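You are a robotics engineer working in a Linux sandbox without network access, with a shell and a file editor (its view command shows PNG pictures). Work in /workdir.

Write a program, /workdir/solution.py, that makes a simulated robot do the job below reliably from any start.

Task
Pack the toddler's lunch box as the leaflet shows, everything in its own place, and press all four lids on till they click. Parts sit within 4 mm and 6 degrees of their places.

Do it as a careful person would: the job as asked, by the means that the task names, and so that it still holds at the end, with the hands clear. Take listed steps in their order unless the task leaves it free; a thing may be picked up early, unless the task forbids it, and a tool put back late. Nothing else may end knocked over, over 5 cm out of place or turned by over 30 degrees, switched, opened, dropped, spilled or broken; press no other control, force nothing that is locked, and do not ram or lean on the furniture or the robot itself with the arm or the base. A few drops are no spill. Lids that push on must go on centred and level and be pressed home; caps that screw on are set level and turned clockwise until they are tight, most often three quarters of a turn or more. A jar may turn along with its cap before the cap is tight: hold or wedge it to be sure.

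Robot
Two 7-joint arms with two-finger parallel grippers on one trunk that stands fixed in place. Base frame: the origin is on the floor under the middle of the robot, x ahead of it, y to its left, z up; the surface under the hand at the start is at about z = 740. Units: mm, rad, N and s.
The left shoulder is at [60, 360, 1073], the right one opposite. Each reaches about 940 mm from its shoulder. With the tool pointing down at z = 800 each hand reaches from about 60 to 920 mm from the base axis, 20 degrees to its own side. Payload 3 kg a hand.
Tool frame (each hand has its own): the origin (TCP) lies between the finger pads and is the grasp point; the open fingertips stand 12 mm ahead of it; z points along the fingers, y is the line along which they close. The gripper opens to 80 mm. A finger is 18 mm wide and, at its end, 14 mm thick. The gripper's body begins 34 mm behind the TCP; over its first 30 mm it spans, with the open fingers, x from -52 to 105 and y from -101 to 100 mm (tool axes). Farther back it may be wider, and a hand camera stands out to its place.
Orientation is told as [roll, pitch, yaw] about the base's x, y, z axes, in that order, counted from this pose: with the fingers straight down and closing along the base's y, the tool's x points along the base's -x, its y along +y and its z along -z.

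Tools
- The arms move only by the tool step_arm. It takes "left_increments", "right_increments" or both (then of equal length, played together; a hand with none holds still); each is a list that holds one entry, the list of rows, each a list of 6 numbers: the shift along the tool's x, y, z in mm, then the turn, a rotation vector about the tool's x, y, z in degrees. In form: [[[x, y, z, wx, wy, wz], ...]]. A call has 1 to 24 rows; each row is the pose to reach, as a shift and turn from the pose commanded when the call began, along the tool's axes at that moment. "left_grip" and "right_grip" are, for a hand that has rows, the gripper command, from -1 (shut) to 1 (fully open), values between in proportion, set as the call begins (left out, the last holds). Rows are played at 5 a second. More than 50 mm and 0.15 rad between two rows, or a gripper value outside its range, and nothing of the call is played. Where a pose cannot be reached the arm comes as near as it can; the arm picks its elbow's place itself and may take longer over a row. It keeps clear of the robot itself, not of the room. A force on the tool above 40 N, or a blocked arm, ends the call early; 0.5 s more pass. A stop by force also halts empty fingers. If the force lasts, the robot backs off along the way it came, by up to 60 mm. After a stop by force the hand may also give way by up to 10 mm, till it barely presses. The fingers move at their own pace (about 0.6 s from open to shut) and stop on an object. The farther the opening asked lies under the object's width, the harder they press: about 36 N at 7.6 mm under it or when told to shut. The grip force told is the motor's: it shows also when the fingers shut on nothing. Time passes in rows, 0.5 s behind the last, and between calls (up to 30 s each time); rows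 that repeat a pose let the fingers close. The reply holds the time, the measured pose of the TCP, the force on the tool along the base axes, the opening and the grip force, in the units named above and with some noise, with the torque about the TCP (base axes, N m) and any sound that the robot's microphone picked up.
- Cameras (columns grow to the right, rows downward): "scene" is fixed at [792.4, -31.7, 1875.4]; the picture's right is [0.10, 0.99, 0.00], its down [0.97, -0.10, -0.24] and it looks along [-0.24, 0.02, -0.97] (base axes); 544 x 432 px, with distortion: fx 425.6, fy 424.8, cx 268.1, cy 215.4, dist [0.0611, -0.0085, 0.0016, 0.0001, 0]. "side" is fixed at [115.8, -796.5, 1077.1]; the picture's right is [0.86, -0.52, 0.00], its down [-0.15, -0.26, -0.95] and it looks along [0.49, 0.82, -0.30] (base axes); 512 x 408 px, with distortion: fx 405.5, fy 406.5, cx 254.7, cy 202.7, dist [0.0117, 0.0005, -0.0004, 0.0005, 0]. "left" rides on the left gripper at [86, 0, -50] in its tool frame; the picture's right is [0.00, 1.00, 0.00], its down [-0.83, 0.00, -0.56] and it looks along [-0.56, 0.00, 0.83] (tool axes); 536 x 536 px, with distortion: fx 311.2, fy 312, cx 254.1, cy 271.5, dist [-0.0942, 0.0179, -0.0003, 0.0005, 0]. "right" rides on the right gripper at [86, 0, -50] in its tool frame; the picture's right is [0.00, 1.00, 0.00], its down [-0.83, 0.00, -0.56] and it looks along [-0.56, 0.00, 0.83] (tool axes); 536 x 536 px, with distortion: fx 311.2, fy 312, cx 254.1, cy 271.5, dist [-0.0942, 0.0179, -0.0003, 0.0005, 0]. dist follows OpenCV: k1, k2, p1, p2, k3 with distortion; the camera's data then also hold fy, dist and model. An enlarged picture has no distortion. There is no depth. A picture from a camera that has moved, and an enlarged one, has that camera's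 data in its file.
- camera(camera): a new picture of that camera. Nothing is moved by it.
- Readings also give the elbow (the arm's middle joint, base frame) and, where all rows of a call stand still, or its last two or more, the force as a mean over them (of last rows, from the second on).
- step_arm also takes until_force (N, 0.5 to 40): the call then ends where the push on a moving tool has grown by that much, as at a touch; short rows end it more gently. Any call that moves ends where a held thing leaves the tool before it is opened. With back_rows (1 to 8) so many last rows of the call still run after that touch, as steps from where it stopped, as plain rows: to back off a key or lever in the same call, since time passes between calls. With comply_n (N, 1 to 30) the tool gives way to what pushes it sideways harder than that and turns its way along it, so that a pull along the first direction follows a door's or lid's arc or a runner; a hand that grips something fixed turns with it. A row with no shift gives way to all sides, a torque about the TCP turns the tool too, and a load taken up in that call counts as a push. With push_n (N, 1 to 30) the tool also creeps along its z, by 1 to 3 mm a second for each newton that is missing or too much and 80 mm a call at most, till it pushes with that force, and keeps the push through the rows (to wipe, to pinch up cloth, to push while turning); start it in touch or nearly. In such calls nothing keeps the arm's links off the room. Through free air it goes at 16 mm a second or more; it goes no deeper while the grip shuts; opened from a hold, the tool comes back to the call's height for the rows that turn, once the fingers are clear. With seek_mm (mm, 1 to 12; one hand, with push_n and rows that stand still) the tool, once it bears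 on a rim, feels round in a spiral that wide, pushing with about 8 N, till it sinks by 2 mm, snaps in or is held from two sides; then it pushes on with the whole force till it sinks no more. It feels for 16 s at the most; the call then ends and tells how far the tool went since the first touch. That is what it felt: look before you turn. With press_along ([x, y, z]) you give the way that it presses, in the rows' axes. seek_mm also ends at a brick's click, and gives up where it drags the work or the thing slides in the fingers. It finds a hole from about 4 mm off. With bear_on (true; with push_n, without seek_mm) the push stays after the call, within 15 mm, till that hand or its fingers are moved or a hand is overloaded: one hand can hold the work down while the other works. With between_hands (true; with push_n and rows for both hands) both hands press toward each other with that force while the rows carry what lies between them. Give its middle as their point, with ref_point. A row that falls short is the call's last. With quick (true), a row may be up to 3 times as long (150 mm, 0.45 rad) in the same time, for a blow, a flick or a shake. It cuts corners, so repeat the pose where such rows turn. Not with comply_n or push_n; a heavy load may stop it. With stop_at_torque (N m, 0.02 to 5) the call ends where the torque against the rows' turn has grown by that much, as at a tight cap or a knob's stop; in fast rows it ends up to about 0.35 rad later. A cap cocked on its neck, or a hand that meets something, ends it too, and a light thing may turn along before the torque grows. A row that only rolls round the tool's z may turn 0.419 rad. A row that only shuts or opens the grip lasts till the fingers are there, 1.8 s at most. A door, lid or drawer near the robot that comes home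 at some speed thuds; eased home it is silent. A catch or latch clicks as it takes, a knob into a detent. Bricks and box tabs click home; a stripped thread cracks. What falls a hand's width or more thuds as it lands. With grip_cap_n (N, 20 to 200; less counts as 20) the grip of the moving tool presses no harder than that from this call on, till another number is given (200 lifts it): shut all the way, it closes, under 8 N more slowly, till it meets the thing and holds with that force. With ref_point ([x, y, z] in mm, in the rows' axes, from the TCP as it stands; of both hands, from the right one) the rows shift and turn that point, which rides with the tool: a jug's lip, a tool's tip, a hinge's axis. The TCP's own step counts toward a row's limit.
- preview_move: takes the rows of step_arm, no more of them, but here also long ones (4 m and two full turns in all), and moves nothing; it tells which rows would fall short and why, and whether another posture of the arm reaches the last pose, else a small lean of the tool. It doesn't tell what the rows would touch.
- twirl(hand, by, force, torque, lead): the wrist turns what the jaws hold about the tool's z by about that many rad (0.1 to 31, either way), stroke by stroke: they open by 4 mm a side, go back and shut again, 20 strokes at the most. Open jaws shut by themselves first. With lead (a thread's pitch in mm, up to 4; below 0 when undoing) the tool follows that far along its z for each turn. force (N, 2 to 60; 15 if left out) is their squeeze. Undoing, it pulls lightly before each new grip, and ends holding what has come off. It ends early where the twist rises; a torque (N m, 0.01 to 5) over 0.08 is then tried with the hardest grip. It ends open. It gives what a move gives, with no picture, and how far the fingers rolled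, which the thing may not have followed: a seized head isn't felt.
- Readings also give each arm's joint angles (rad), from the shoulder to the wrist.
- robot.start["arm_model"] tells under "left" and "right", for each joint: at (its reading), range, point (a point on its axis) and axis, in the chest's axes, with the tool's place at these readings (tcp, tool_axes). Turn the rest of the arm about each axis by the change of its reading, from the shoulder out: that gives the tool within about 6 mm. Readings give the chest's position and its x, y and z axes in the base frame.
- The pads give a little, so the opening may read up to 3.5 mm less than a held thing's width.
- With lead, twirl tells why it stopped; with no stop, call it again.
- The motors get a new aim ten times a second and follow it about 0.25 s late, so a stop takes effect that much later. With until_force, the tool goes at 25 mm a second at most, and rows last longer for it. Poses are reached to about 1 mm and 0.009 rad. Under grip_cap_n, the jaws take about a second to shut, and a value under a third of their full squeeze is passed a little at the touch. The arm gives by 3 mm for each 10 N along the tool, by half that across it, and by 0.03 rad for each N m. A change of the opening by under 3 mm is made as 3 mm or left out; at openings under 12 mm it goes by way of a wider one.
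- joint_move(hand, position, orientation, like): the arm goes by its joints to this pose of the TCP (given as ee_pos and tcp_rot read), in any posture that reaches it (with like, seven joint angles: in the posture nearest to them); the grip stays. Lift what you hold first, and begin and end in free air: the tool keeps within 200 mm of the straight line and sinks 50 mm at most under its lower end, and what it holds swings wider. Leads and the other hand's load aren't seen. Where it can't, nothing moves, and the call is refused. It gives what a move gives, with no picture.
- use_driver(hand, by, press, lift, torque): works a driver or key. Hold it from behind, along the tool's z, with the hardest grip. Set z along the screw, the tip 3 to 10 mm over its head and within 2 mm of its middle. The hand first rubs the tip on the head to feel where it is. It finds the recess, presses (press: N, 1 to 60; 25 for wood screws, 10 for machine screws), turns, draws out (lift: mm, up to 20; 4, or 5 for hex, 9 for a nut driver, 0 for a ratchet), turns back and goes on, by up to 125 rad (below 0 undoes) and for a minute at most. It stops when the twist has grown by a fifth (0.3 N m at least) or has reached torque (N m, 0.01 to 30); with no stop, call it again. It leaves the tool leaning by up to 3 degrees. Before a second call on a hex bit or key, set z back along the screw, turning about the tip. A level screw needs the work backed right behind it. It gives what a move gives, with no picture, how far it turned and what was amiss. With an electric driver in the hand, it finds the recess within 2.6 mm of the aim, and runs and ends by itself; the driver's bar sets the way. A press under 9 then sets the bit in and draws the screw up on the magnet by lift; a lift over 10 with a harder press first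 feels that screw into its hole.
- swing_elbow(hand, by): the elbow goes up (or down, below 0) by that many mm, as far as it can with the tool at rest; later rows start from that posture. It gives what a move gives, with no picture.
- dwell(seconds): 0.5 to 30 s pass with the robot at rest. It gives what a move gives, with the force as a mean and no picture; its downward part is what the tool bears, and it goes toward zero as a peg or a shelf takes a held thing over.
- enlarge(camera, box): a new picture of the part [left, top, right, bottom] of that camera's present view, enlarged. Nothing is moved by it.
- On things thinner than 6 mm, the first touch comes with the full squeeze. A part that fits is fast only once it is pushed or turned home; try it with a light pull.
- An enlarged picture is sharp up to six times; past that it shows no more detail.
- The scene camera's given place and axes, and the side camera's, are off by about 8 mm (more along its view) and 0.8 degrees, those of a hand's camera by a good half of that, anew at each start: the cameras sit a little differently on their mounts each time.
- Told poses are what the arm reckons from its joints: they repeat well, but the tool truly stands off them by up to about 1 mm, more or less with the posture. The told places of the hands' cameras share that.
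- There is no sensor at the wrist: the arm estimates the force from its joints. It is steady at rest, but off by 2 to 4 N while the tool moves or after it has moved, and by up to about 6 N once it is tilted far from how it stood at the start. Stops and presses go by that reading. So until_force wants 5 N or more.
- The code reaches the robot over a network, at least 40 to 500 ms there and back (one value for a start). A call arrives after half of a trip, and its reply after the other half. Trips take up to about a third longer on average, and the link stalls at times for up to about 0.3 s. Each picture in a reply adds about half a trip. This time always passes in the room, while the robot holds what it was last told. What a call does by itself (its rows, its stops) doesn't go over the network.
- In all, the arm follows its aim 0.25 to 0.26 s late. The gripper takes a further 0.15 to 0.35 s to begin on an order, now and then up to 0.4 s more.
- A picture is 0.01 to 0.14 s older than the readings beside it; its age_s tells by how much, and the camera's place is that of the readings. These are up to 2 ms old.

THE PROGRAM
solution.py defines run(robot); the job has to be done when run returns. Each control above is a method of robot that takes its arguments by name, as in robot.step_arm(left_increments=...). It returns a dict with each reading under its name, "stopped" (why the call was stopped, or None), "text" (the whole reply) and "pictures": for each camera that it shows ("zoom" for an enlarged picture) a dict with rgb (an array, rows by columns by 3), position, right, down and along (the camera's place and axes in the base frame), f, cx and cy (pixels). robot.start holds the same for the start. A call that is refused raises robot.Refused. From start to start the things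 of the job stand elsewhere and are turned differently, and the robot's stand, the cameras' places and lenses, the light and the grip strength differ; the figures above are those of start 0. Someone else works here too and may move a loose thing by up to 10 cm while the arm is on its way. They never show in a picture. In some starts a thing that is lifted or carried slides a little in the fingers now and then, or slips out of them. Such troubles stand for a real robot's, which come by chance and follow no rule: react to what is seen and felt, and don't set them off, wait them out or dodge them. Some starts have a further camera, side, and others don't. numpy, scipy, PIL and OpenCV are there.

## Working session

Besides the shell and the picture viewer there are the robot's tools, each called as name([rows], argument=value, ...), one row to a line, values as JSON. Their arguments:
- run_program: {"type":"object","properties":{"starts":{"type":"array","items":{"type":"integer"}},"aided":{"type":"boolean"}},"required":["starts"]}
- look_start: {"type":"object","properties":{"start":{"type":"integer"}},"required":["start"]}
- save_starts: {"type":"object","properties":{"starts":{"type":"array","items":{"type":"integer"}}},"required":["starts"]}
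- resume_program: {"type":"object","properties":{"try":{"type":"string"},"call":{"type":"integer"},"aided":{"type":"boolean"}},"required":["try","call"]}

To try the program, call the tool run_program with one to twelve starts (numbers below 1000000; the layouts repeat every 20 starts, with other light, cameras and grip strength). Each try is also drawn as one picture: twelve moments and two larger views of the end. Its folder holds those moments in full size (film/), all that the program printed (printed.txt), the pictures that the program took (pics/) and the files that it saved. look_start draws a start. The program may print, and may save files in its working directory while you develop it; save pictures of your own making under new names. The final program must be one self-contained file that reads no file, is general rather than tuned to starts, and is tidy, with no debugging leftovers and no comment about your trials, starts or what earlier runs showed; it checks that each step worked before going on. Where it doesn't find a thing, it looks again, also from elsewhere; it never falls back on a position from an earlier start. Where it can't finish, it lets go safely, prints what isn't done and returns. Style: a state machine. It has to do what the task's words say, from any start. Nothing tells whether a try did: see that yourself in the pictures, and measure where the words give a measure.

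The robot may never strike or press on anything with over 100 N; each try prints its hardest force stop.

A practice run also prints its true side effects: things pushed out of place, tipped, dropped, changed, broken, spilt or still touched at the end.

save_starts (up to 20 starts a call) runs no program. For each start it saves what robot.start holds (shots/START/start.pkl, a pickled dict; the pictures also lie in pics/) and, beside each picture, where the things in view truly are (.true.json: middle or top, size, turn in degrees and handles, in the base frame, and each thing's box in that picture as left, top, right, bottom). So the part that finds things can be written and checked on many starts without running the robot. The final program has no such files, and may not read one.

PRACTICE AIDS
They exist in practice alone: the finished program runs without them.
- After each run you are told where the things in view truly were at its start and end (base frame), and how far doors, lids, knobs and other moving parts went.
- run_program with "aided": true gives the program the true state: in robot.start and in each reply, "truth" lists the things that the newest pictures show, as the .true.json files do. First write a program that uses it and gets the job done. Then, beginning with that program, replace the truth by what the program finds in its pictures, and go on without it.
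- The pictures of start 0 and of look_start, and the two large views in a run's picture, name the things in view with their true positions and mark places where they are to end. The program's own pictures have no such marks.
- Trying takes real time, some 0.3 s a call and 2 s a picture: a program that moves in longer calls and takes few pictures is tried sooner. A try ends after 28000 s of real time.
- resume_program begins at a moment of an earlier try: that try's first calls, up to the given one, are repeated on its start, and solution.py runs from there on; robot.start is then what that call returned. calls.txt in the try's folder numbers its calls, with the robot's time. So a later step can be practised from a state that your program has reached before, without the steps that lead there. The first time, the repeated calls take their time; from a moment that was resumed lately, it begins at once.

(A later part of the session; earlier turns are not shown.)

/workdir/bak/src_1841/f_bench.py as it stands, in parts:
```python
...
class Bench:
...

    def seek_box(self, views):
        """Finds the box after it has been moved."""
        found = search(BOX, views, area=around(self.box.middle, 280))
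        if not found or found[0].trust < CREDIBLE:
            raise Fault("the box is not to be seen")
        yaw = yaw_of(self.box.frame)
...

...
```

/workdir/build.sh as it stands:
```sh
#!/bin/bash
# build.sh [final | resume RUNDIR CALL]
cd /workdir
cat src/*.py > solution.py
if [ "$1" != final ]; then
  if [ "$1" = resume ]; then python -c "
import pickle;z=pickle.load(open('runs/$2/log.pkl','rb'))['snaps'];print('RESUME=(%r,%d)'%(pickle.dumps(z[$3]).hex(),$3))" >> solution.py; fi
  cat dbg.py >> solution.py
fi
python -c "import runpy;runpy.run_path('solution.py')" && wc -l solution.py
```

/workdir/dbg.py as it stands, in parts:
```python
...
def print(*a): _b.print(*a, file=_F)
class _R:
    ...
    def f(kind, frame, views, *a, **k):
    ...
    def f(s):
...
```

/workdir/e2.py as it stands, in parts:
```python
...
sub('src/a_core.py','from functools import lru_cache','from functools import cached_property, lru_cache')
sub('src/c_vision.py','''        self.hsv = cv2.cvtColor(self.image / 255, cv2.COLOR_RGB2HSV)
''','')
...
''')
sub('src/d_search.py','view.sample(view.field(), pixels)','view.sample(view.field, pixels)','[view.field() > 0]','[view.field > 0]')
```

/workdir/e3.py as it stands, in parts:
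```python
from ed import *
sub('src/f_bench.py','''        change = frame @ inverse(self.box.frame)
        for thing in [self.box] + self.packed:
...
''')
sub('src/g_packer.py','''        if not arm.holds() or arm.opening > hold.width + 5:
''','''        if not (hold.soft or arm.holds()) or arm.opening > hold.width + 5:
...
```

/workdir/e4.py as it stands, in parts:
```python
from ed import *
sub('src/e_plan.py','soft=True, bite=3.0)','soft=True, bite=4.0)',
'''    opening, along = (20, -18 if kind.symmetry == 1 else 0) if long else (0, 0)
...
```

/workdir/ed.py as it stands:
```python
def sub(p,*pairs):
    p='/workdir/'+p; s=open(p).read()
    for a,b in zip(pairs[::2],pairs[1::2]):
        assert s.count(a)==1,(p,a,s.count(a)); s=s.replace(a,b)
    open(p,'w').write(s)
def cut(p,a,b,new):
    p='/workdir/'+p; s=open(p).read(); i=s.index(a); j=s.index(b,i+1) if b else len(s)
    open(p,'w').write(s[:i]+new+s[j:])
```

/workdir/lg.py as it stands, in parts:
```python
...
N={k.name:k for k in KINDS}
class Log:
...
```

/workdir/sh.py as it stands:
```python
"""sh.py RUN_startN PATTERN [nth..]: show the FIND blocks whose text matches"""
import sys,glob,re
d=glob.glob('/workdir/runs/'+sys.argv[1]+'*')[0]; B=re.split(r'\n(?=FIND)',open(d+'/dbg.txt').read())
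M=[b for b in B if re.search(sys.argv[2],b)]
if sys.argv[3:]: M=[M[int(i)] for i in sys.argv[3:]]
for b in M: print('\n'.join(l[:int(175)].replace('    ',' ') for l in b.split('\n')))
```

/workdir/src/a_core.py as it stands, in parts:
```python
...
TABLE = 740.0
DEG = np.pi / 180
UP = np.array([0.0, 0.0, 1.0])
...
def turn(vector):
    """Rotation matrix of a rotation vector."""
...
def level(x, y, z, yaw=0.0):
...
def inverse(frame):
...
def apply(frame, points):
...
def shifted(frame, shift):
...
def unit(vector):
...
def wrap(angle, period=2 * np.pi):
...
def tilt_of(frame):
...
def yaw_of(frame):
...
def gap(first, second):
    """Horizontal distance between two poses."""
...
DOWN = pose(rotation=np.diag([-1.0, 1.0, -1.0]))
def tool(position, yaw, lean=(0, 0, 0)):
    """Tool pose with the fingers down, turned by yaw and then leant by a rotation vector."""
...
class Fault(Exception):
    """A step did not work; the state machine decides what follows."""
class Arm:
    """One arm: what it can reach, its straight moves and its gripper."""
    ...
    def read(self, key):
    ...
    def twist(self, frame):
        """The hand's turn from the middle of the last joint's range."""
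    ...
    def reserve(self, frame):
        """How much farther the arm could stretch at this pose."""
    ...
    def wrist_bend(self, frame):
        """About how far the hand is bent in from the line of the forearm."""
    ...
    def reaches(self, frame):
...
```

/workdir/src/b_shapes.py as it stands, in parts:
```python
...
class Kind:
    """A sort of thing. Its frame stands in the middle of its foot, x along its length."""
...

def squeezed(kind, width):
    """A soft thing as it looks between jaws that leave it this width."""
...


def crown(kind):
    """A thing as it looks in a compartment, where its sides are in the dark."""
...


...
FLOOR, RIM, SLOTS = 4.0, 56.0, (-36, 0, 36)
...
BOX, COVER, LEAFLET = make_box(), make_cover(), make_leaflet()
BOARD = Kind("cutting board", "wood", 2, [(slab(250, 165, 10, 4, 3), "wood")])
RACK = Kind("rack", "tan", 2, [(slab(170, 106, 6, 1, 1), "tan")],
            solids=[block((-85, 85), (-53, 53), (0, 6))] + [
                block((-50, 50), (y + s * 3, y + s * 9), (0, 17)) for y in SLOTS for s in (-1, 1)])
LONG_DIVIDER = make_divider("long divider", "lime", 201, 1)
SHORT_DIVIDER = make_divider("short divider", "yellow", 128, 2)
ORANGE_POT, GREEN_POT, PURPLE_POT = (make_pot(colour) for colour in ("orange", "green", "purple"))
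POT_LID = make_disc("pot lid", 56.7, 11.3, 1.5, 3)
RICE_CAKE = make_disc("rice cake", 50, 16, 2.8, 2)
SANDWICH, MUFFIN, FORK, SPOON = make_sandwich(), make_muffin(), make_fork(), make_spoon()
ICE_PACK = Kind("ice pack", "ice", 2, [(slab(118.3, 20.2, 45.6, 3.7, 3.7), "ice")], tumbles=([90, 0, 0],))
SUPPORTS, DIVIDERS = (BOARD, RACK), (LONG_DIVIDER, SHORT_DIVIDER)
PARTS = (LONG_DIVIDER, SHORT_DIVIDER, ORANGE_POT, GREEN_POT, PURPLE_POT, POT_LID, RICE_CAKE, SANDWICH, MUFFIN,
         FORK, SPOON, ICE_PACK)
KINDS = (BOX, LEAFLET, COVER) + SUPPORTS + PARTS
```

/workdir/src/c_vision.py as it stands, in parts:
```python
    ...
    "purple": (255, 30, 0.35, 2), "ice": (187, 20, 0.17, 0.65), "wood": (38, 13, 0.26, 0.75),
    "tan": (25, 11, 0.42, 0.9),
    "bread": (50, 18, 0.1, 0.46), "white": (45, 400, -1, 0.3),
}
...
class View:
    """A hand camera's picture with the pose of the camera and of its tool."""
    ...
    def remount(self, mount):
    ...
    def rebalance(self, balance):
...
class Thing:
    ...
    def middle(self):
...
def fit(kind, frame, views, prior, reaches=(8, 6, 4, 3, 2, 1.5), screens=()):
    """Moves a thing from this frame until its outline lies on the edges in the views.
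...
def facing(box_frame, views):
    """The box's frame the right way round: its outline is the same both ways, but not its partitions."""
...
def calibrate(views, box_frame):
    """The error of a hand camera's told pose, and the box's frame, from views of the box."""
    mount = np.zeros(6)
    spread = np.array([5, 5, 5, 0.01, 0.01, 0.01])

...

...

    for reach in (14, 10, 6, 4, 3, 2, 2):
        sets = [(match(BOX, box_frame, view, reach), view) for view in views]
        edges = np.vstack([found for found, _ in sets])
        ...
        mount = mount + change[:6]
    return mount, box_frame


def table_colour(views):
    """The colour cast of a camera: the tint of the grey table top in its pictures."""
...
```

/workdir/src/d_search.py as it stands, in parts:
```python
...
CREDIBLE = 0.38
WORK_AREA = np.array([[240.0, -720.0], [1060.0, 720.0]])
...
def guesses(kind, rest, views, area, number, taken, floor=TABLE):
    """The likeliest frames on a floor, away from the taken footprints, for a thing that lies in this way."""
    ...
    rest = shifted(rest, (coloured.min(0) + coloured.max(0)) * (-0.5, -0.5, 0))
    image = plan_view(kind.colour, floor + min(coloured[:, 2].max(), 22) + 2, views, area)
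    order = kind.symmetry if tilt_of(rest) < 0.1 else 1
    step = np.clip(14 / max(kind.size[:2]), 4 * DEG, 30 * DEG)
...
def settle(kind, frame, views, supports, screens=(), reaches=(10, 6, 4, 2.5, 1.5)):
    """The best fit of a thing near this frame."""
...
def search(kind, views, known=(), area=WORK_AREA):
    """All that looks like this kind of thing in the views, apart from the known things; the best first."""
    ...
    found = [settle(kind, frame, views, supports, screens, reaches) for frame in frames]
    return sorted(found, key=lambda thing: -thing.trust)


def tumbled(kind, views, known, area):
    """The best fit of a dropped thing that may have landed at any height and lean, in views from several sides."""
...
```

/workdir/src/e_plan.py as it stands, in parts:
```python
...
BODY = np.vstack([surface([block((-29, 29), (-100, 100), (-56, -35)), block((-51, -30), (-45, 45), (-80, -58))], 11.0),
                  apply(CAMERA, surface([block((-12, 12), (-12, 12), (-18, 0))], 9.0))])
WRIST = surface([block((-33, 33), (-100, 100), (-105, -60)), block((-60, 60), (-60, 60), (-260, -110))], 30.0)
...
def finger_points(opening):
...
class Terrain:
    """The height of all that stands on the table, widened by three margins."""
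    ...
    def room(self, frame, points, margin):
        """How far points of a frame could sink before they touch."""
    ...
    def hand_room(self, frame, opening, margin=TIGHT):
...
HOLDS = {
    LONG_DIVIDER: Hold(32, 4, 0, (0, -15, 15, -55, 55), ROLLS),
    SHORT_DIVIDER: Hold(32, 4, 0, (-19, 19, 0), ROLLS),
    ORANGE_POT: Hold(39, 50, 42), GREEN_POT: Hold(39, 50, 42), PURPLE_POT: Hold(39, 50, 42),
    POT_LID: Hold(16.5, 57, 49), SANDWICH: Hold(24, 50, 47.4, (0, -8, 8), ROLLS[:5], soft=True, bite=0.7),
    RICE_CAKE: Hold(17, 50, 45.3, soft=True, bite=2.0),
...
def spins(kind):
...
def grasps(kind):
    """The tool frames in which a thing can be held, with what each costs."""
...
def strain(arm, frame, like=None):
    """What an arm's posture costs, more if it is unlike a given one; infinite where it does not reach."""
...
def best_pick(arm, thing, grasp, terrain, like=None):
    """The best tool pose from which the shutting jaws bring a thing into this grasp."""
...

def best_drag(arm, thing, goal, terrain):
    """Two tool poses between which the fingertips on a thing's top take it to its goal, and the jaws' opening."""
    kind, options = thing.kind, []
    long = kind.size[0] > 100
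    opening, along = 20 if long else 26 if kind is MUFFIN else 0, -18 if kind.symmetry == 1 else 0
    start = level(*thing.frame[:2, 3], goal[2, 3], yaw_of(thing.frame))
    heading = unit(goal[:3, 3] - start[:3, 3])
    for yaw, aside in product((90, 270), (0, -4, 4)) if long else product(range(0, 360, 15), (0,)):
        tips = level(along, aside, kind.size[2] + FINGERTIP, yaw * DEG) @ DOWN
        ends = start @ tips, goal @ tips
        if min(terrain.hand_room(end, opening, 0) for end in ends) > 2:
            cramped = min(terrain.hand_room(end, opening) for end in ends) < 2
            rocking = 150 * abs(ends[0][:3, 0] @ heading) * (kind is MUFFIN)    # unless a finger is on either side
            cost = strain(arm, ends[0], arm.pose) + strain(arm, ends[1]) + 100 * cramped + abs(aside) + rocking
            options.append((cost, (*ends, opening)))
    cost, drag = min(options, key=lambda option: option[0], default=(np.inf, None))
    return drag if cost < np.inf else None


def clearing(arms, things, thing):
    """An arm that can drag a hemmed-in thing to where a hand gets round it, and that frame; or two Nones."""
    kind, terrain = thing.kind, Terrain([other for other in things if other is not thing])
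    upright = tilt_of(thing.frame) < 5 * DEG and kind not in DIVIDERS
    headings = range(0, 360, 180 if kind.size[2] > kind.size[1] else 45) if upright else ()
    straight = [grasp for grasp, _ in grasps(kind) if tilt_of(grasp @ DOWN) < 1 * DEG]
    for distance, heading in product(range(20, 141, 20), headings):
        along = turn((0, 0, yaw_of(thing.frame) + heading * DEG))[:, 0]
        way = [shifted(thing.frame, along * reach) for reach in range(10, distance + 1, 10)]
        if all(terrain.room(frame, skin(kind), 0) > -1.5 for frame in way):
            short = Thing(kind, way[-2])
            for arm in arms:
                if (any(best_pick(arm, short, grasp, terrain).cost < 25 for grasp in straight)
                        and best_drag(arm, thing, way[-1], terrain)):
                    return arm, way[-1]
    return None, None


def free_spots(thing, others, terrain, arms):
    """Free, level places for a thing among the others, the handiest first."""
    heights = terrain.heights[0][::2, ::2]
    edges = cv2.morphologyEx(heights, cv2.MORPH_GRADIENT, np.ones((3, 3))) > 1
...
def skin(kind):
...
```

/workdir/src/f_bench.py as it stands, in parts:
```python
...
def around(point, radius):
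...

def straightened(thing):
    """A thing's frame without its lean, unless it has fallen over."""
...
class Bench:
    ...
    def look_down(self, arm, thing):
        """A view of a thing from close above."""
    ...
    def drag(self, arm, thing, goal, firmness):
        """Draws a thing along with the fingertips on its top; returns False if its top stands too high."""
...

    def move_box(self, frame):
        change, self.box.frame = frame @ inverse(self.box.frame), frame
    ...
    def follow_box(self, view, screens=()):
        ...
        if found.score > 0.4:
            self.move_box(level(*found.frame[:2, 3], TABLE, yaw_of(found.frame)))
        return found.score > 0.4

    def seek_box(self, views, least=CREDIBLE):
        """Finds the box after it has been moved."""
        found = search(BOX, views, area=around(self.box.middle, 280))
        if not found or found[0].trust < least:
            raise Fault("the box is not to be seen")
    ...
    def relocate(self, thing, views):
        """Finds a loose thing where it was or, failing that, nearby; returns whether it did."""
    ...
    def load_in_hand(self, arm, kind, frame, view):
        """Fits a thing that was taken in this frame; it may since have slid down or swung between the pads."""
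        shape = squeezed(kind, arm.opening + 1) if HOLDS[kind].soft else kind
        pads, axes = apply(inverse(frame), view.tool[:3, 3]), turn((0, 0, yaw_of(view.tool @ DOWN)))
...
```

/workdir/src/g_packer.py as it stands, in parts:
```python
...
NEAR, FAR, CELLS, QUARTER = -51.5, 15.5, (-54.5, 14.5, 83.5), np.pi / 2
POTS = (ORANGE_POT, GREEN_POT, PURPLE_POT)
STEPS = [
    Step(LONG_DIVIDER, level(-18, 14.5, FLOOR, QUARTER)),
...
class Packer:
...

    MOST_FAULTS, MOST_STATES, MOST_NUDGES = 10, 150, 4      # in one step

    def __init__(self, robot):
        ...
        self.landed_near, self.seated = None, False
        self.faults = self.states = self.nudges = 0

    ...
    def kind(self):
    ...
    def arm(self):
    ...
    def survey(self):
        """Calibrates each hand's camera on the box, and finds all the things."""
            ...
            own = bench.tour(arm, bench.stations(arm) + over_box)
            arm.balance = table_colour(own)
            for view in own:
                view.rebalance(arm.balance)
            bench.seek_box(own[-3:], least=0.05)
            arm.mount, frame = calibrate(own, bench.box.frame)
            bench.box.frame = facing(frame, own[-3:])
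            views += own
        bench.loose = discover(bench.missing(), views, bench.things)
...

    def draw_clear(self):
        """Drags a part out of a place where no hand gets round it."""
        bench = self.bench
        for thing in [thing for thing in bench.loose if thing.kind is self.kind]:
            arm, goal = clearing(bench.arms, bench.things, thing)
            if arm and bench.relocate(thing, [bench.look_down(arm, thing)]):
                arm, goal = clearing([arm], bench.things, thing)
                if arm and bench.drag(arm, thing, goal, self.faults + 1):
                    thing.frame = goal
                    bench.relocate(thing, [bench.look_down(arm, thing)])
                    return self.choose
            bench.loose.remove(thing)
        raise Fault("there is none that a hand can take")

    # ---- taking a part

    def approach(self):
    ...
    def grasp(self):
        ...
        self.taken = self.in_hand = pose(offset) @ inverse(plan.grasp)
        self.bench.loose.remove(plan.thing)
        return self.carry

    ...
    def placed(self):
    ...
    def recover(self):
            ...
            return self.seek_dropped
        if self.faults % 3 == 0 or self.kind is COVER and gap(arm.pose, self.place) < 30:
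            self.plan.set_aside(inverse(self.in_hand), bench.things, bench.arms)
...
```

```bash
cd /workdir; cat > e5.py <<'EOF'
from ed import *
sub('src/c_vision.py','''    "tan": (25, 11, 0.42, 0.9),
''','''    "tan": (25, 11, 0.42, 0.9), "mirroring lime": (100, 78, 0.15, 2),
''',
'''    """The error of a hand camera's told pose, and the box's frame, from views of the box."""
''','''    """The error of a hand camera's told pose, and the fitted box, from views of the box."""
''','''    for reach in (14, 10, 6, 4, 3, 2, 2):
''','''    box_frame = placed(np.zeros(9))
    for reach in (14, 10, 6, 4, 3, 2, 2):
''','''    return mount, box_frame
''','''    return mount, fit(BOX, box_frame, views, None, reaches=())
''')
cut('src/b_shapes.py','def squeezed','def crown','''def gripped(kind, opening):
    """A thing as it looks in the jaws: soft food is squeezed, and the long divider's sides mirror the box."""
    if kind is LONG_DIVIDER:
        return Kind(kind.name, kind.colour, kind.symmetry, [(kind.points, "mirroring lime")])
    scale = (1, min((opening + 1) / kind.size[1], 1) if kind in FOOD else 1, 1)
    hulls, faces = ([(points * scale, colour) for points, colour in parts] for parts in (kind.hulls, kind.faces))
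    return Kind(kind.name, kind.colour, kind.symmetry, hulls, faces)


''')
sub('src/b_shapes.py','''SUPPORTS, DIVIDERS = (BOARD, RACK), (LONG_DIVIDER, SHORT_DIVIDER)
PARTS = (LONG_DIVIDER, SHORT_DIVIDER, ORANGE_POT, GREEN_POT, PURPLE_POT, POT_LID, RICE_CAKE, SANDWICH, MUFFIN,
         FORK, SPOON, ICE_PACK)
''','''SUPPORTS, DIVIDERS = (BOARD, RACK), (LONG_DIVIDER, SHORT_DIVIDER)
POTS, FOOD = (ORANGE_POT, GREEN_POT, PURPLE_POT), (RICE_CAKE, SANDWICH, MUFFIN)
PARTS = (*DIVIDERS, *POTS, POT_LID, *FOOD, FORK, SPOON, ICE_PACK)
''')
sub('src/g_packer.py','POTS = (ORANGE_POT, GREEN_POT, PURPLE_POT)\n','',
'''            arm.balance = table_colour(own)
            for view in own:
                view.rebalance(arm.balance)
            bench.seek_box(own[-3:], least=0.05)
            arm.mount, frame = calibrate(own, bench.box.frame)
            bench.box.frame = facing(frame, own[-3:])
''','''            bench.calibrate(arm, own, own[-3:])
''','if self.faults % 3 == 0 or self.kind is COVER and gap(arm.pose, self.place) < 30:','if self.faults % 3 == 0 or self.kind in (COVER, *DIVIDERS) and gap(arm.pose, self.place) < 70:')
sub('src/d_search.py','''    return sorted(found, key=lambda thing: -thing.trust)


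def tumbled''','''    if kind is BOX:     # its narrow compartments are so dark that a fit may leave them out
        found += [settle(kind, thing.frame @ level(x, y, 0), views, supports, screens, reaches)
                  for thing in sorted(found, key=lambda thing: -thing.trust)[:3:2] if thing.score < 0.85
                  for x, y in ((35, 0), (-35, 0), (0, 35), (0, -35))]
    return sorted(found, key=lambda thing: -thing.trust)


def tumbled''')
sub('src/f_bench.py','shape = squeezed(kind, arm.opening + 1) if HOLDS[kind].soft else kind','shape = gripped(kind, arm.opening)',
'''def straightened''','''def on_table(frame):
    return level(*frame[:2, 3], TABLE, yaw_of(frame))


def straightened''','self.move_box(level(*found.frame[:2, 3], TABLE, yaw_of(found.frame)))','self.move_box(on_table(found.frame))',
'''    def move_box(''','''    def calibrate(self, arm, views, close_views):
        """Finds the colour cast and the true pose of an arm's camera, and with them the box."""
        arm.balance = table_colour(views)
        for view in views:
            view.rebalance(arm.balance)
        for start in [self.box] + search(BOX, close_views, area=around(self.box.middle, 280)):
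            mount, found = calibrate(views, on_table(start.frame))
            if found.score > 0.7:
                arm.mount, self.box.frame = mount, facing(found.frame, close_views)
                return
        raise Fault("the box is not to be made out")

    def move_box(''',
'''    def seek_box(self, views, least=CREDIBLE):
''','''    def seek_box(self, views):
''','found[0].trust < least:','found[0].trust < CREDIBLE:')
EOF
python e5.py; cat > v7.py <<'EOF'
from lg import *
for d in sorted(glob.glob('runs/015_*')+glob.glob('runs/02[036]_*')):
    if not os.path.exists(d+'/log.pkl'): continue
    L=Log(d[5:]); V=L.survey()
    if len(V)<14: continue
    T=[t for n in L.V for t in L.V[n]['truth'] if t['name']=='lunch box'][0]; o=d[5:]
    for own in (V[:7],V[7:14]):
        for v in own: v.remount(np.zeros(6))
        b=table_colour(own); [v.rebalance(b) for v in own]
        F=search(BOX,own[-3:],area=around(np.array(T['centre']),280)); m,f=calibrate(own,on_table(F[0].frame))
        m2,f2=calibrate(own,on_table(f.frame@level(0,-36,0)))
        o+=' | %s s%.2f wrong %.2f'%((f.middle-T['centre'])[:2],f.score,f2.score)
    print(o)
EOF
python v7.py
```

```text
015_start41 | [0.4 1.1] s0.96 wrong 0.45 | [-32.8 -32.2] s0.47 wrong 0.27
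015_start42 | [-2.  -5.3] s0.94 wrong 0.42 | [-1.9 -6.1] s0.95 wrong 0.54
015_start43 | [ 0.7 -1.3] s0.97 wrong 0.44 | [-0.1 -0.7] s0.98 wrong 0.45
015_start44 | [-1.1 -0.1] s0.98 wrong 0.49 | [0.3 0.1] s0.98 wrong 0.53
015_start45 | [0.3 0.9] s0.91 wrong 0.50 | [0.8 0.1] s0.98 wrong 0.54
015_start46 | [ 0.6 -0.2] s0.97 wrong 0.52 | [ 0.5 -0.3] s0.95 wrong 0.58
015_start47 | [-1.3  0.6] s0.99 wrong 0.47 | [-0.1  0.6] s0.96 wrong 0.49
015_start48 | [ 0.6 -0.3] s0.98 wrong 0.49 | [ 0.5 -1.3] s0.98 wrong 0.48
020_start42 | [-0.8  0.3] s0.99 wrong 0.50 | [-0.9  0.1] s0.99 wrong 0.50
020_start49 | [0.3 0.3] s0.99 wrong 0.50 | [ 0.2 -0.9] s0.99 wrong 0.47
020_start50 | [-1.5 39.2] s0.46 wrong 0.99 | [-1.3 -0.2] s0.99 wrong 0.46
020_start51 | [-0.8  0.9] s0.98 wrong 0.46 | [-0.4 -0.1] s0.99 wrong 0.48
020_start52 | [0.4 0.4] s0.99 wrong 0.46 | [ 1.5 -0.6] s0.98 wrong 0.54
020_start53 | [-36.6  29.5] s0.45 wrong 0.20 | [0.1 0.3] s0.94 wrong 0.56
020_start54 | [ 1.4 -0.8] s0.92 wrong 0.48 | [ 1.5 -1. ] s0.94 wrong 0.47
020_start55 | [-1.4 -1.8] s1.00 wrong 0.47 | [-0.4  0.2] s0.99 wrong 0.46
020_start56 | [ 1.4 -1. ] s0.92 wrong 0.49 | [ 0.1 -1.2] s0.98 wrong 0.54
020_start57 | [-0.5  1.5] s0.98 wrong 0.45 | [-0.2  0.5] s0.97 wrong 0.51
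020_start58 | [-1.  -1.8] s0.93 wrong 0.48 | [-0.  -0.4] s0.99 wrong 0.44
020_start59 | [-1.8 -0.4] s0.98 wrong 0.49 | [-1.2 -0.4] s0.99 wrong 0.46
023_start58 | [-0.9 -1.7] s0.93 wrong 0.47 | [-0.2 -0.2] s0.99 wrong 0.44
023_start60 | [-40.5   1.1] s0.41 wrong 0.14 | [0.4 0. ] s0.96 wrong 0.44
023_start63 | [-1.2  0.4] s0.98 wrong 0.46 | [-1.1  1.7] s0.99 wrong 0.51
023_start64 | [-1.2 -1. ] s0.97 wrong 0.48 | [-0.2  0.4] s1.00 wrong 0.46
026_start62 | [1.  1.1] s0.98 wrong 0.52 | [ 0.5 -0.3] s0.98 wrong 0.47
026_start70 | [-31.3 -30.7] s0.42 wrong 0.19 | [-0.5  0.5] s0.99 wrong 0.49
026_start73 | [ 0.6 -0.3] s0.97 wrong 0.50 | [ 0.1 -1. ] s0.95 wrong 0.51
026_start74 | [ 32.9 -31.1] s0.35 wrong 0.20 | [0.1 0.4] s1.00 wrong 0.48
026_start76 | [-33.1  31.2] s0.43 wrong 0.24 | [-0.3 -0.7] s0.97 wrong 0.47
026_start77 | [-1.1  0.7] s0.99 wrong 0.48 | [0.2 0.1] s0.99 wrong 0.50
026_start81 | [2.2 0.2] s0.96 wrong 0.47 | [ 0.5 -0.7] s1.00 wrong 0.46
026_start85 | [-0.1 -1.5] s0.94 wrong 0.48 | [0. 0.] s0.99 wrong 0.45
```

```bash
cd /workdir; sed -i 's/if found.score > 0.7:/if found.score > 0.75:/' src/f_bench.py; cat > v7.py <<'EOF'
from lg import *
o=[]
for d in sorted(glob.glob('runs/015_*')+glob.glob('runs/02[036]_*')):
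    if not os.path.exists(d+'/log.pkl'): continue
    L=Log(d[5:]); V=L.survey()
    if len(V)<14: continue
    T=[t for n in L.V for t in L.V[n]['truth'] if t['name']=='lunch box'][0]
    for own in (V[:7],V[7:14]):
        for v in own: v.remount(np.zeros(6))
        b=table_colour(own); [v.rebalance(b) for v in own]
        t=time.time(); F=search(BOX,own[-3:],area=around(np.array(T['centre']),280))
        ok=[i for i,f in enumerate(F) if np.linalg.norm((f.middle-T['centre'])[:2])<14 and abs(wrap(yaw_of(f.frame)-T['yaw']*DEG-np.pi/2,np.pi))<.1]
        o.append('%s/%d:%d'%(ok[0] if ok else None,len(F),len(ok)))
print(' '.join(o),time.time()-t)
L=Log('026_start70'); ks=sorted(L.snaps); print(ks[-6:])
EOF
python v7.py; python sh.py 026_start70 'FIND sandwich' | cut -c1-150 | grep -v "load_in\|follow" | head -24
```

```text
0/16:2 3/16:3 0/8:2 0/16:6 0/12:3 0/16:3 0/16:8 0/16:4 0/16:8 0/16:5 0/16:3 0/16:4 0/16:2 0/16:3 0/16:10 0/16:3 0/16:6 0/16:6 0/16:6 0/16:3 5/16:5 0/16:4 0/16:3 0/16:4 0/16:8 0/16:2 None/16:0 0/16:1 0/16:8 0/16:8 0/16:3 0/16:6 0/16:6 0/16:7 0/16:3 0/16:3 0/16:2 0/16:8 0/16:6 0/16:4 0/16:3 0/16:7 3/16:4 0/16:4 0/16:8 0/16:3 0/16:3 0/16:3 0/16:8 0/16:6 4/16:2 0/16:3 0/16:2 0/16:2 3/16:5 0/16:4 8/16:3 0/16:6 0/16:5 0/16:3 0/16:6 0/16:4 0/16:4 0/16:3 1.2345044612884521
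[409, 428, 447, 466, 484, 504]
FIND sandwich #288 t533 cpu38 j3 0.3 0.1
  plan left c42 at[666.9 417.1 750.7] pick t0 c1 o69 l0.0 g(0,p0) place z809 fall41 
 relocate sandwich v291 s0.94 n116 d[-1.9  0.7 -0.1] a0.7 err[-0.   1.9 -0.4] y0.3 t0/0
 close_in sandwich v293 s0.89 n164 d[ 0.2 -0.1 -0.9] a0.3 err[ 0.2  1.8 -1.3] y0.1 t0/0
 grasp #297 w48.6/9.7
 lower #304 d[0.8 0.6 0.2] w48.6/9.5
 measure sandwich v308 s0.96 n93 d[0.4 0.5 0. ] a0.1 err[  2.1   1.3 -10.8] y89.7 t0/0
 CHECK off[0.4 0.5 0. ] TRUE-err[ 0.5 -0.5  0. ] y0.0 t0/0
FIND sandwich #335 t607 cpu40 j3 0.5 0.1
sandwich: there is none that a hand can take
RECOVER sandwich #335 t607 cpu40 j3 0.5 0.1
FIND sandwich #335 t607 cpu40 j3 0.5 0.1
sandwich: there is none that a hand can take
RECOVER sandwich #353 t640 cpu42 j3 0.2 0.1
FIND sandwich #353 t640 cpu42 j3 0.2 0.1
sandwich: there is none that a hand can take
RECOVER sandwich #371 t673 cpu43 j3 0.3 0.2
FIND sandwich #371 t673 cpu43 j3 0.3 0.2
  #373 unwind
  #383 unwind
sandwich: there is none that a hand can take
RECOVER sandwich #391 t709 cpu45 j3 0.3 0.2
FIND sandwich #391 t709 cpu45 j3 0.3 0.2
sandwich: there is none that a hand can take
```

```bash
cd /workdir; cat > v8.py <<'EOF'
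from lg import *
import collections
R=collections.defaultdict(list); pv=plan_view; c0=View.contrast
for d in sorted(glob.glob('runs/015_*')+glob.glob('runs/02[036]_*')):
    if not os.path.exists(d+'/log.pkl'): continue
    L=Log(d[5:]); V=L.survey()
    if len(V)<14: continue
    T=[t for n in L.V for t in L.V[n]['truth'] if t['name']=='lunch box'][0]
    for own in (V[:7],V[7:14]):
        for v in own: v.remount(np.zeros(6))
        b=table_colour(own); [v.rebalance(b) for v in own]
        for dark in (0,1):
          View.contrast=(lambda s,c: np.maximum(c0(s,c),np.clip((30-s.image.max(2))/10,0,1))) if dark else c0
          for h in (24,40,56):
            plan_view=lambda c,z,vs,a: pv(c,TABLE+h,vs,a)
            G=guesses(BOX,np.eye(4),own[-3:],around(np.array(T['centre']),280),4,[])
            R[dark,h].append((np.linalg.norm(G[0][:2,3]-T['centre'][:2]),abs(wrap(yaw_of(G[0])-T['yaw']*DEG-np.pi/2,np.pi))/DEG))
for k,v in R.items(): v=np.array(v); print(k,np.median(v,0),np.sort(v[:,0])[-6:],np.sort(v[:,1])[-6:])
EOF
python v8.py
```

```text
(0, 24) [24.4  0. ] [32.4 32.5 33.  33.8 34.  37.7] [3. 3. 3. 4. 4. 4.]
(0, 40) [24.4  0. ] [32.4 32.5 33.  33.8 34.  37.7] [3. 3. 3. 4. 4. 4.]
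(0, 56) [24.4  0. ] [32.4 32.5 33.  33.8 34.  37.7] [3. 3. 3. 4. 4. 4.]
(1, 24) [5.4 0. ] [20.  20.4 21.2 21.2 29.8 34. ] [3. 3. 3. 3. 4. 4.]
(1, 40) [5.4 0. ] [20.  20.4 21.2 21.2 29.8 34. ] [3. 3. 3. 3. 4. 4.]
(1, 56) [5.4 0. ] [20.  20.4 21.2 21.2 29.8 34. ] [3. 3. 3. 3. 4. 4.]
```

```bash
cd /workdir; sed -i 's/^import collections/import collections,lg/; s/            plan_view=lambda/            lg.plan_view=lambda/' v8.py; python v8.py
```

```text
(0, 24) [24.4  0. ] [32.4 32.5 33.  33.8 34.  37.7] [3. 3. 3. 4. 4. 4.]
(0, 40) [2.8 0. ] [ 8.6  8.6 11.7 20.1 22.  28. ] [3. 3. 4. 6. 6. 7.]
(0, 56) [2.2 0. ] [ 5.7  5.7  8.1  8.1 19.7 34.4] [2. 2. 2. 4. 4. 4.]
(1, 24) [5.4 0. ] [20.  20.4 21.2 21.2 29.8 34. ] [3. 3. 3. 3. 4. 4.]
(1, 40) [2.8 0. ] [ 8.9  9.4 11.2 16.1 26.9 34.7] [3. 3. 3. 3. 3. 5.]
(1, 56) [2.2 1. ] [ 5.4  6.4  7.1  7.3 31.8 46.8] [4. 4. 4. 4. 4. 4.]
```

```bash
cd /workdir; cat > e6.py <<'EOF'
from ed import *
sub('src/d_search.py','''    image = plan_view(kind.colour, floor + min(coloured[:, 2].max(), 22) + 2, views, area)
''','''    image = plan_view(kind.colour, floor + (RIM if kind is BOX else min(coloured[:, 2].max(), 22) + 2), views, area)
''')
EOF
python e6.py; cat >> lg.py <<'EOF'
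def plot(things,name,area=((300,-600),(1059,600)),k=0.9,marks=()):
    T=Terrain(things); h=T.heights[0].copy()
    for p in marks:
        q=(p[:,:2]-WORK_AREA[0]).astype(int).clip(0,np.array(h.shape)-1); h[q[:,0],q[:,1]]=200
    a=(np.array(area)-WORK_AREA[0]).astype(int); im=h[a[0,0]:a[1,0],a[0,1]:a[1,1]][::-1,::-1]
    im=cv2.applyColorMap(np.clip(im*3.5,0,255).astype(np.uint8),cv2.COLORMAP_TURBO)
    cv2.imwrite(name,cv2.resize(im,None,fx=k,fy=k,interpolation=cv2.INTER_NEAREST))
def fake_arms(): return [Arm(None,n,{n+'_ee_pos':[400,300*s,1000],n+'_tcp_rot':[0,0,0]}) for n,s in (('left',1),('right',-1))]
def world(s): return [Thing(BOX,s['box'])]+[Thing(N[k],f) for k,f in s['loose']+s['packed']]
EOF
cat > v9.py <<'EOF'
from lg import *
L=Log('026_start70'); k=max(n for n in L.snaps if n<335); th=world(L.snaps[k]); sw=[t for t in th if t.kind is SANDWICH and t.middle[0]>850][0]
arms=fake_arms(); T=Terrain(th); print(sw.middle,yaw_of(sw.frame)/DEG)
for arm in arms:
  for g,c in grasps(SANDWICH):
    if abs(c%1e9)>=0 and abs(g[0,3])<6:
      for sp in spins(SANDWICH):
        e=sw.frame@sp@g
        if arm.reserve(e)>0: print(arm.name,'p%.0f tw%.0f res%.0f bend%.0f'%(tilt_of(g@DOWN)/DEG,arm.twist(e)/DEG,arm.reserve(e),arm.wrist_bend(e)/DEG),arm.reaches(e),'fing %.0f body %.0f wrist %.0f'%(T.room(e,finger_points(64),2),T.room(e,BODY,8),T.room(e,WRIST,8))); last=e
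plot(th,'a.png',((500,-400),(1059,400)),1.2)
EOF
python v9.py
```

```text
[873.2  17.7 751.2] 60.9029457947709
left p48 tw39 res10 bend-6 True fing 9 body -31 wrist -17
left p40 tw39 res7 bend7 True fing 9 body -24 wrist -7
left p40 tw-141 res7 bend7 True fing 9 body -24 wrist -7
left p48 tw-141 res10 bend-6 True fing 9 body -32 wrist -17
left p48 tw-141 res3 bend-5 True fing 9 body -32 wrist -17
left p48 tw39 res3 bend-5 True fing 9 body -31 wrist -17
```

View /workdir/a.png

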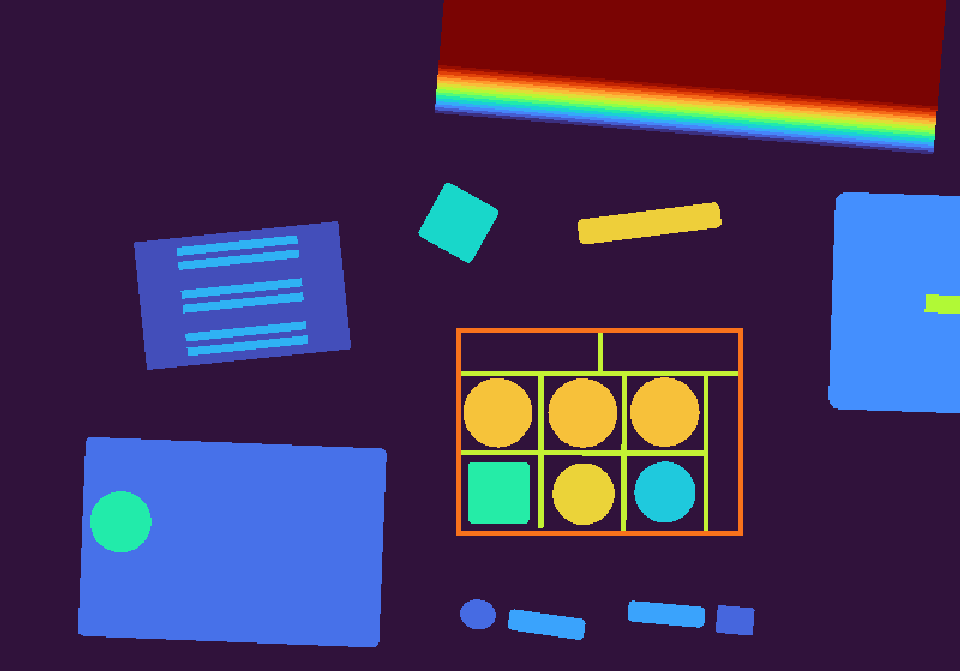

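```bash
cd /workdir; cat > e7.py <<'EOF'
from ed import *
cut('src/e_plan.py','def best_drag','def free_spots','''def best_drag(arm, thing, goal, terrain):
    """Two tool poses between which the fingertips on a thing's top take it to its goal, and the jaws' opening."""
    kind, long = thing.kind, thing.kind.size[0] > 100
    opening, along = 20 if long else 26 if kind is MUFFIN else 0, -18 if kind.symmetry == 1 else 0
    start = level(*thing.frame[:2, 3], goal[2, 3], yaw_of(thing.frame))
    heading, outward = unit(goal[:3, 3] - start[:3, 3]), np.cross(unit((start[:3, 3] - arm.shoulder) * (1, 1, 0)), UP)
    for lean in np.arange(0, 50, 8) * DEG:
        options = []
        for yaw, aside in product((90, 270), (0, -4, 4)) if long else product(range(0, 360, 15), (0,)):
            hand = tool((0, 0, 0), yaw_of(start) + yaw * DEG, lean * outward)
            fingers = apply(hand, finger_points(opening))
            tips = fingers[fingers[:, 2] < fingers[:, 2].min() + 0.5].mean(0)
            hand = shifted(hand, apply(start, (along, aside, kind.size[2])) - tips)
            ends = hand, goal @ inverse(start) @ hand
            cost = strain(arm, ends[0], arm.pose) + strain(arm, ends[1]) + abs(aside)
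            if cost < np.inf and min(terrain.hand_room(end, opening, 0) for end in ends) > 2:
                cramped = min(terrain.hand_room(end, opening) for end in ends) < 2
                rocking = abs(hand[:3, 0] @ heading) * (kind is MUFFIN)     # unless a finger is ahead and one behind
                options.append((cost + 100 * cramped + 150 * rocking, (*ends, opening)))
        if options:
            return min(options, key=lambda option: option[0])[1]
    return None


def clearing(arms, things, thing):
    """An arm that can drag a thing to where a hand can take it, and that frame; or two Nones."""
    kind, terrain = thing.kind, Terrain([other for other in things if other is not thing])
    upright = tilt_of(thing.frame) < 5 * DEG and kind not in (*DIVIDERS, *POTS)
    headings = range(0, 360, 180 if kind.size[2] > kind.size[1] else 30) if upright else ()
    plain = [grasp for grasp, cost in grasps(kind) if tilt_of(grasp @ DOWN) < (1 if kind is ICE_PACK else 25) * DEG]
    for distance, heading in product(range(20, 141, 20), headings):
        along = turn((0, 0, yaw_of(thing.frame) + heading * DEG))[:, 0]
        way = [shifted(thing.frame, along * reach) for reach in range(10, distance + 1, 10)]
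        if all(terrain.room(frame, skin(kind), 0) > -1.5 for frame in way) and any(
                best_pick(arm, Thing(kind, way[-2]), grasp, terrain).cost < 25 for arm, grasp in product(arms, plain)):
            for arm in arms:
                if best_drag(arm, thing, way[-1], terrain):
                    return arm, way[-1]
    return None, None


''')
cut('src/g_packer.py','    def draw_clear','    # ---- taking a part','''    def draw_clear(self):
        """Drags a part from where it is too far or too hemmed in to be taken, a little more firmly each time."""
        bench = self.bench
        self.drags += 1
        for thing in [thing for thing in bench.loose if thing.kind is self.kind]:
            arm, goal = clearing(bench.arms, bench.things, thing)
            if arm and bench.relocate(thing, [bench.look_down(arm, thing)]):
                arm, goal = clearing(bench.arms, bench.things, thing)
                if arm and bench.drag(arm, thing, goal, self.drags):
                    thing.frame = goal
                    bench.relocate(thing, [bench.look_down(arm, thing)])
                    return self.choose
            bench.loose.remove(thing)
        raise Fault("there is none that a hand can take")

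''')
s=open('src/g_packer.py').read().replace('self.nudges','self.drags').replace('MOST_NUDGES','MOST_DRAGS'); open('src/g_packer.py','w').write(s)
sub('src/g_packer.py','''        self.bench.loose.remove(plan.thing)
        return self.carry''','''        self.drags = 0
        self.bench.loose.remove(plan.thing)
        return self.carry''')
EOF
python e7.py; cat >> v9.py <<'EOF'
t=time.time(); a,g=clearing(arms,th,sw); print(a.name,g[:3,3]-sw.frame[:3,3],time.time()-t); s,e,o=best_drag(a,sw,g,Terrain([x for x in th if x is not sw])); print(s,tilt_of(s@DOWN)/DEG,a.reserve(s),a.wrist_bend(s)/DEG,k)
EOF
python v9.py | tail -6; ./build.sh resume 026_start70 308
```

```text
left p48 tw39 res3 bend-5 True fing 9 body -31 wrist -17
left [-30.8  51.5   0. ] 0.28247666358947754
[[  0.8  -0.1   0.6 872.3]
 [  0.1  -1.   -0.2   8.1]
 [  0.6   0.3  -0.8 780.3]
 [  0.    0.    0.    1. ]] 39.99999999999994 4.1550854100479455 8.637065882488223 308
1937 solution.py
```

resume_program(try="026_start70", call=308, aided=true)

```text
start 70: the program ran to its end; ended at 841 s after 152 calls; force stops 0; side effects: none; picture: runs/027_start70/film.png
truly, at the start (base frame, mm): lunch box middle [695.0, -100.0, 768.0], turned -90.0 degrees; long divider middle [845.0, 200.0, 764.0], turned -84.0 degrees; short divider middle [773.0, 193.0, 764.0], turned -84.0 degrees; short divider middle [809.0, 196.0, 764.0], turned -84.0 degrees; purple snack pot middle [559.0, -361.0, 759.0], turned -166.0 degrees; green snack pot middle [653.0, -383.0, 759.0], turned 29.0 degrees; orange snack pot middle [572.0, -456.0, 759.0], turned 105.0 degrees; sandwich square middle [873.0, 17.0, 751.0], turned 150.0 degrees; rice cake middle [622.0, 298.0, 758.0], turned 162.0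 degrees; sandwich square middle [665.0, 416.0, 751.0], turned 3.0 degrees; rice cake middle [625.0, 125.0, 758.0], turned 107.0 degrees; mini muffin middle [865.0, 365.0, 760.0], turned -106.0 degrees; ice pack middle [871.0, -142.0, 763.0], turned -83.0 degrees; chunky spoon middle [541.0, -37.0, 748.0], turned 83.0 degrees; chunky fork middle [546.0, -176.0, 748.0], turned -96.0 degrees; snack pot lid middle [540.0, -274.0, 745.0], turned -88.0 degrees
truly, at the end (base frame, mm): lunch box middle [700.0, -99.0, 768.0], turned -90.0 degrees; long divider middle [682.0, -85.0, 762.0], turned -90.0 degrees; short divider middle [681.0, -120.0, 762.0], turned 0.0 degrees; short divider middle [683.0, -50.0, 762.0], turned 0.0 degrees; purple snack pot middle [716.0, -14.0, 763.0], turned -136.0 degrees; green snack pot middle [716.0, -85.0, 763.0], turned 59.0 degrees; orange snack pot middle [717.0, -153.0, 763.0], turned 135.0 degrees; sandwich square middle [649.0, -15.0, 777.0], turned 91.0 degrees; rice cake middle [649.0, -153.0, 768.0], turned 42.0 degrees; sandwich square middle [649.0, -16.0, 755.0], turned -90.0 degrees; rice cake middle [650.0, -154.0, 752.0], turned 40.0 degrees; mini muffin middle [649.0, -86.0, 764.0], turned -92.0 degrees; ice pack middle [683.0, -203.0, 767.0], turned 180.0 degrees; chunky spoon middle [766.0, -40.0, 752.0], turned -90.0 degrees; chunky fork middle [766.0, -157.0, 752.0], turned -91.0 degrees; snack pot lid middle [716.0, -85.0, 781.0], turned -72.0 degrees
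```

```bash
cd /workdir; python sh.py 027_start70 'FIND sandwich' | cut -c1-170 | grep -v "load_in\|follow" | head -40; python rep.py 027
```

```text
FIND sandwich #338 t609 cpu2 j3 0.5 0.1
 relocate sandwich v340 s0.98 n116 d[ 0.5  0.9 -0.3] a1.2 err[ 0.7  1.6 -0.2] y-0.3 t0/0
 relocate sandwich v346 s0.95 n116 d[ 1.8 -4.6  0. ] a0.2 err[ 0.7  1.  -0.1] y-0.5 t0/0
  DRAWN CLEAR
  plan left c67 at[845.7  66.  750.9] pick t17 c24 o69 l1.3 g(-2,p16) place z811 fall21 
 relocate sandwich v349 s0.89 n165 d[ 1.1  0.5 -0.3] a0.3 err[ 1.8  1.6 -0.4] y-0.2 t0/0
 close_in sandwich v351 s0.71 n164 d[ 0.1  0.1 -0.7] a0.1 err[ 1.9  1.7 -1.1] y-0.1 t0/0
 grasp #355 w49.1/10.4
 lower #362 d[-0.1 -0.1 -0. ] w49.3/10.2
 measure sandwich v366 s1.00 n93 d[0.9 1.4 0.7] a1.1 err[  1.4   1.2 -10.1] y-90.0 t0/0
 CHECK off[0.9 1.4 0.7] TRUE-err[-0.5 -1.5  0. ] y-1.0 t0/0
== 027_start70 ['END #460 t841 cpu7']
  DRAWN CLEAR
  spoon: via [600. 160. 750.]
```

```bash
cd /workdir; python sh.py 026_start62 'NUDGE' -1 | cut -c1-170 | grep -v "load_in\|follow" | head -24;  python sh.py 026_start77 'FIND purple' 0| cut -c1-190 ; python sh.py 026_start77 'pot lid: it does not go' | cut -c1-170 ; python sh.py 026_start77 'rice cake: it did not' | cut -c1-170 | head -22
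```

```text
FIND rice cake #325 t574 cpu40 j3 0.3 0.0
  plan left c53 at[874.5 170.1 747.7] pick t16 c7 o69 l0.0 g(-2,p16) place z797 fall19 
 relocate rice cake v327 s0.95 n170 d[-0.8  0.2  0.5] a3.6 err[0.7 0.3 0.2] y0.0 t0/0
 close_in rice cake v329 s0.80 n170 d[-0.3 -0.2  0.3] a0.2 err[0.5 0.1 0.5] y0.0 t0/0
 grasp #333 w45.5/1.3
 lower #340 d[ 0.4 -0.1  0.6] w45.5/1.6
 measure rice cake v344 s0.76 n74 d[ 2.4 -1.3  0.3] a0.3 err[ 1.5  0.3 -7.5] y0.0 t0/0
 CHECK off[ 2.2 -1.6  0.3] TRUE-err[-2.5  1.4  0. ] y0.0 t0/0
  NUDGE check
 measure rice cake v346 s0.82 n74 d[-0.3 -0.1  0.3] a0.9 err[ 1.1  0.3 -7.2] y0.0 t0/0
 CHECK off[ 1.9 -1.7  0.7] TRUE-err[-2.5  1.4  0. ] y0.0 t0/0
  NUDGE check
 measure rice cake v348 s0.84 n74 d[-0.1  0.1  0.3] a0.5 err[ 1.   0.3 -6.8] y0.0 t0/0
 CHECK off[ 1.8 -1.6  1. ] TRUE-err[-2.5  1.4  0. ] y0.0 t0/0
FIND purple pot #154 t358 cpu35 j3 0.4 0.4
  plan right c10 at[ 535.3 -344.8  759. ] pick t0 c0 o69 l0.0 g(0,p0) place z793 fall10 
 relocate purple pot v156 s1.00 n114 d[-0.1  0.8 -0.2] a5.1 err[ 0.2  1.  -0.1] y0.0 t0/0
 close_in purple pot v158 s1.00 n113 d[-0.2  0.2 -0.1] a0.1 err[ 0.   1.2 -0.2] y0.0 t0/0
 grasp #161 w48.6/26.7
  #162 r [ 534.  -343.6  845.3] F[-0.4  0.   0. ] w41.7/1.5 row 7 (right hand): the held thing left the tool; the commanded  
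purple pot: it did not come up with the hand
RECOVER purple pot #162 t374 cpu35 j3 0.4 0.2
purple pot: it slipped out of the fingers
RECOVER purple pot #167 t384 cpu35 j3 0.4 0.4
 follow_box lunch box v175 s1.00 n122 d[0.1 0.1 0. ] a0.0 err[ 0.5 -0.3 -0.6] y-0.2 t0/0
  SEEK [(array([ 533.7, -343.7,  759.1]), 's0.95', False, 'err[0.7 0.3 0.1] y0.0 t0/0')] find
FIND pot lid #279 t624 cpu47 j3 0.4 0.2
  plan right c0 at[ 526.2 -218.   745.4] pick t0 c0 o76 l0.0 g(0,p0) place z793 fall0 
 relocate pot lid v281 s0.93 n187 d[-0.6  0.3  0.1] a1.0 
 close_in pot lid v283 s0.93 n188 d[0.2 0.2 0.1] a0.1 
 grasp #286 w55.2/26.9
 load_in_hand pot lid v289 s0.86 n166 d[-0.7 -0.4 -0. ] a0.5 
 load_in_hand pot lid v289 s0.72 n163 d[-0.3  0.3 -1.5] a12.2 
 follow_box lunch box v289 s1.00 n41 d[-0.5 -0.2 -0.2] a0.1 err[-0.2  0.4 -0.8] y0.0 t0/0
 measure purple pot v289 s0.61 n43 d[ 1.   0.7 -0. ] a0.1 err[ 1.   1.6 -0. ] y0.0 t0/0
  #293 r [615.3  36.  798.5] F[-0.6 -0.5  1.1] w55.2/26.2 row 4 (right hand): the force on the tool changed by as much as  
pot lid: it does not go down into its place
RECOVER pot lid #293 t652 cpu48 j3 0.4 0.1
 load_in_hand pot lid v296 s0.86 n169 d[-0.7  0.2 -0.1] a0.1 
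 load_in_hand pot lid v296 s0.70 n168 d[-0.5  0.2 -1.1] a11.2 
 follow_box lunch box v296 s1.00 n38 d[-0.2  0.1 -0.1] a0.0 err[-0.4  0.5 -0.7] y0.0 t0/0
 measure purple pot v296 s0.76 n42 d[-0.1 -0.3  0. ] a0.2 err[ 0.8  1.4 -0. ] y0.0 t0/0
 lower #300 d[ 0.9  0.9 -0. ] w55.2/26.6
  #305 r [614.3  34.2 799.8] F[-0.3 -0.4  1.4] w0.0/20.9 row 10 (right hand): the force on the tool changed by as much as ['heard: snap']
  #306 r [616.1  35.7 799.5] F[-4.5 -4.5 27.3] w0.0/20.7  
 follow_box lunch box v309 s1.00 n103 d[ 0.4 -0.2  0.1] a0.1 err[-0.   0.3 -0.6] y-0.1 t0/0
 measure pot lid v309 s0.98 n169 d[1.4 0.9 0.1] a0.3 
 CHECK off[2.1 1.3 0.1] TRUE-
  NUDGE check
 follow_box lunch box v315 s1.00 n102 d[ 0.1 -0.1  0.1] a0.0 err[ 0.   0.2 -0.6] y-0.1 t0/0
 measure pot lid v315 s1.00 n172 d[-1.5 -0.9  0.1] a0.9 
 CHECK off[0.6 0.4 0.2] TRUE-
FIND rice cake #374 t811 cpu52 j3 0.2 0.3
  plan right c25 at[458.6 141.5 752.8] pick t17 c8 o69 l0.0 g(0,p0) place z793 fall16 
 relocate rice cake v378 s0.90 n170 d[ 0.9 -0.5  1.5] a16.0 err[ 0.6 -0.   0.2] y0.0 t16/16
 relocate rice cake v378 s0.93 n170 d[ 0.8 -0.6  1.2] a2.4 err[ 0.4 -0.1 -0. ] y0.0 t16/16
 close_in rice cake v380 s0.90 n169 d[ 0.   0.1 -0. ] a0.1 err[ 0.5  0.  -0.1] y0.0 t16/16
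 grasp #384 w45.3/1.5
  #385 r [457.  140.7 771.8] F[-0.8  0.8  0.6] w45.3/1.4 row 1 (right hand): the held thing left the tool; the commanded  
rice cake: it did not come up with the hand
RECOVER rice cake #385 t837 cpu53 j3 0.4 0.0
 load_in_hand rice cake v389 s0.78 n139 d[0.6 0.6 0.5] a1.4 err[ 1.1  1.  -0.3] y0.0 t1/2
 load_in_hand rice cake v389 s0.68 n147 d[ 0.1  0.8 -0.8] a16.1 err[ 0.7  1.2 -4.5] y0.0 t16/2
 follow_box lunch box v389 s1.00 n92 d[ 2.3 -0.4 -0.1] a0.0 err[ 0.9  0.4 -0.7] y-0.1 t0/0
 lower #394 d[ 0.3 -0.  -0.1] w45.3/1.0
 follow_box lunch box v398 s1.00 n230 d[-0.5 -0.1 -0.1] a0.0 err[ 0.5  0.4 -0.7] y-0.1 t0/0
 measure rice cake v398 s0.68 n74 d[ 0.2 -0.4  0.5] a1.3 err[ 0.1  0.5 -7.3] y0.0 t0/0
 CHECK off[ 0.2 -0.4  0.5] TRUE-err[-0.5  0.5  0. ] y0.0 t0/0
```

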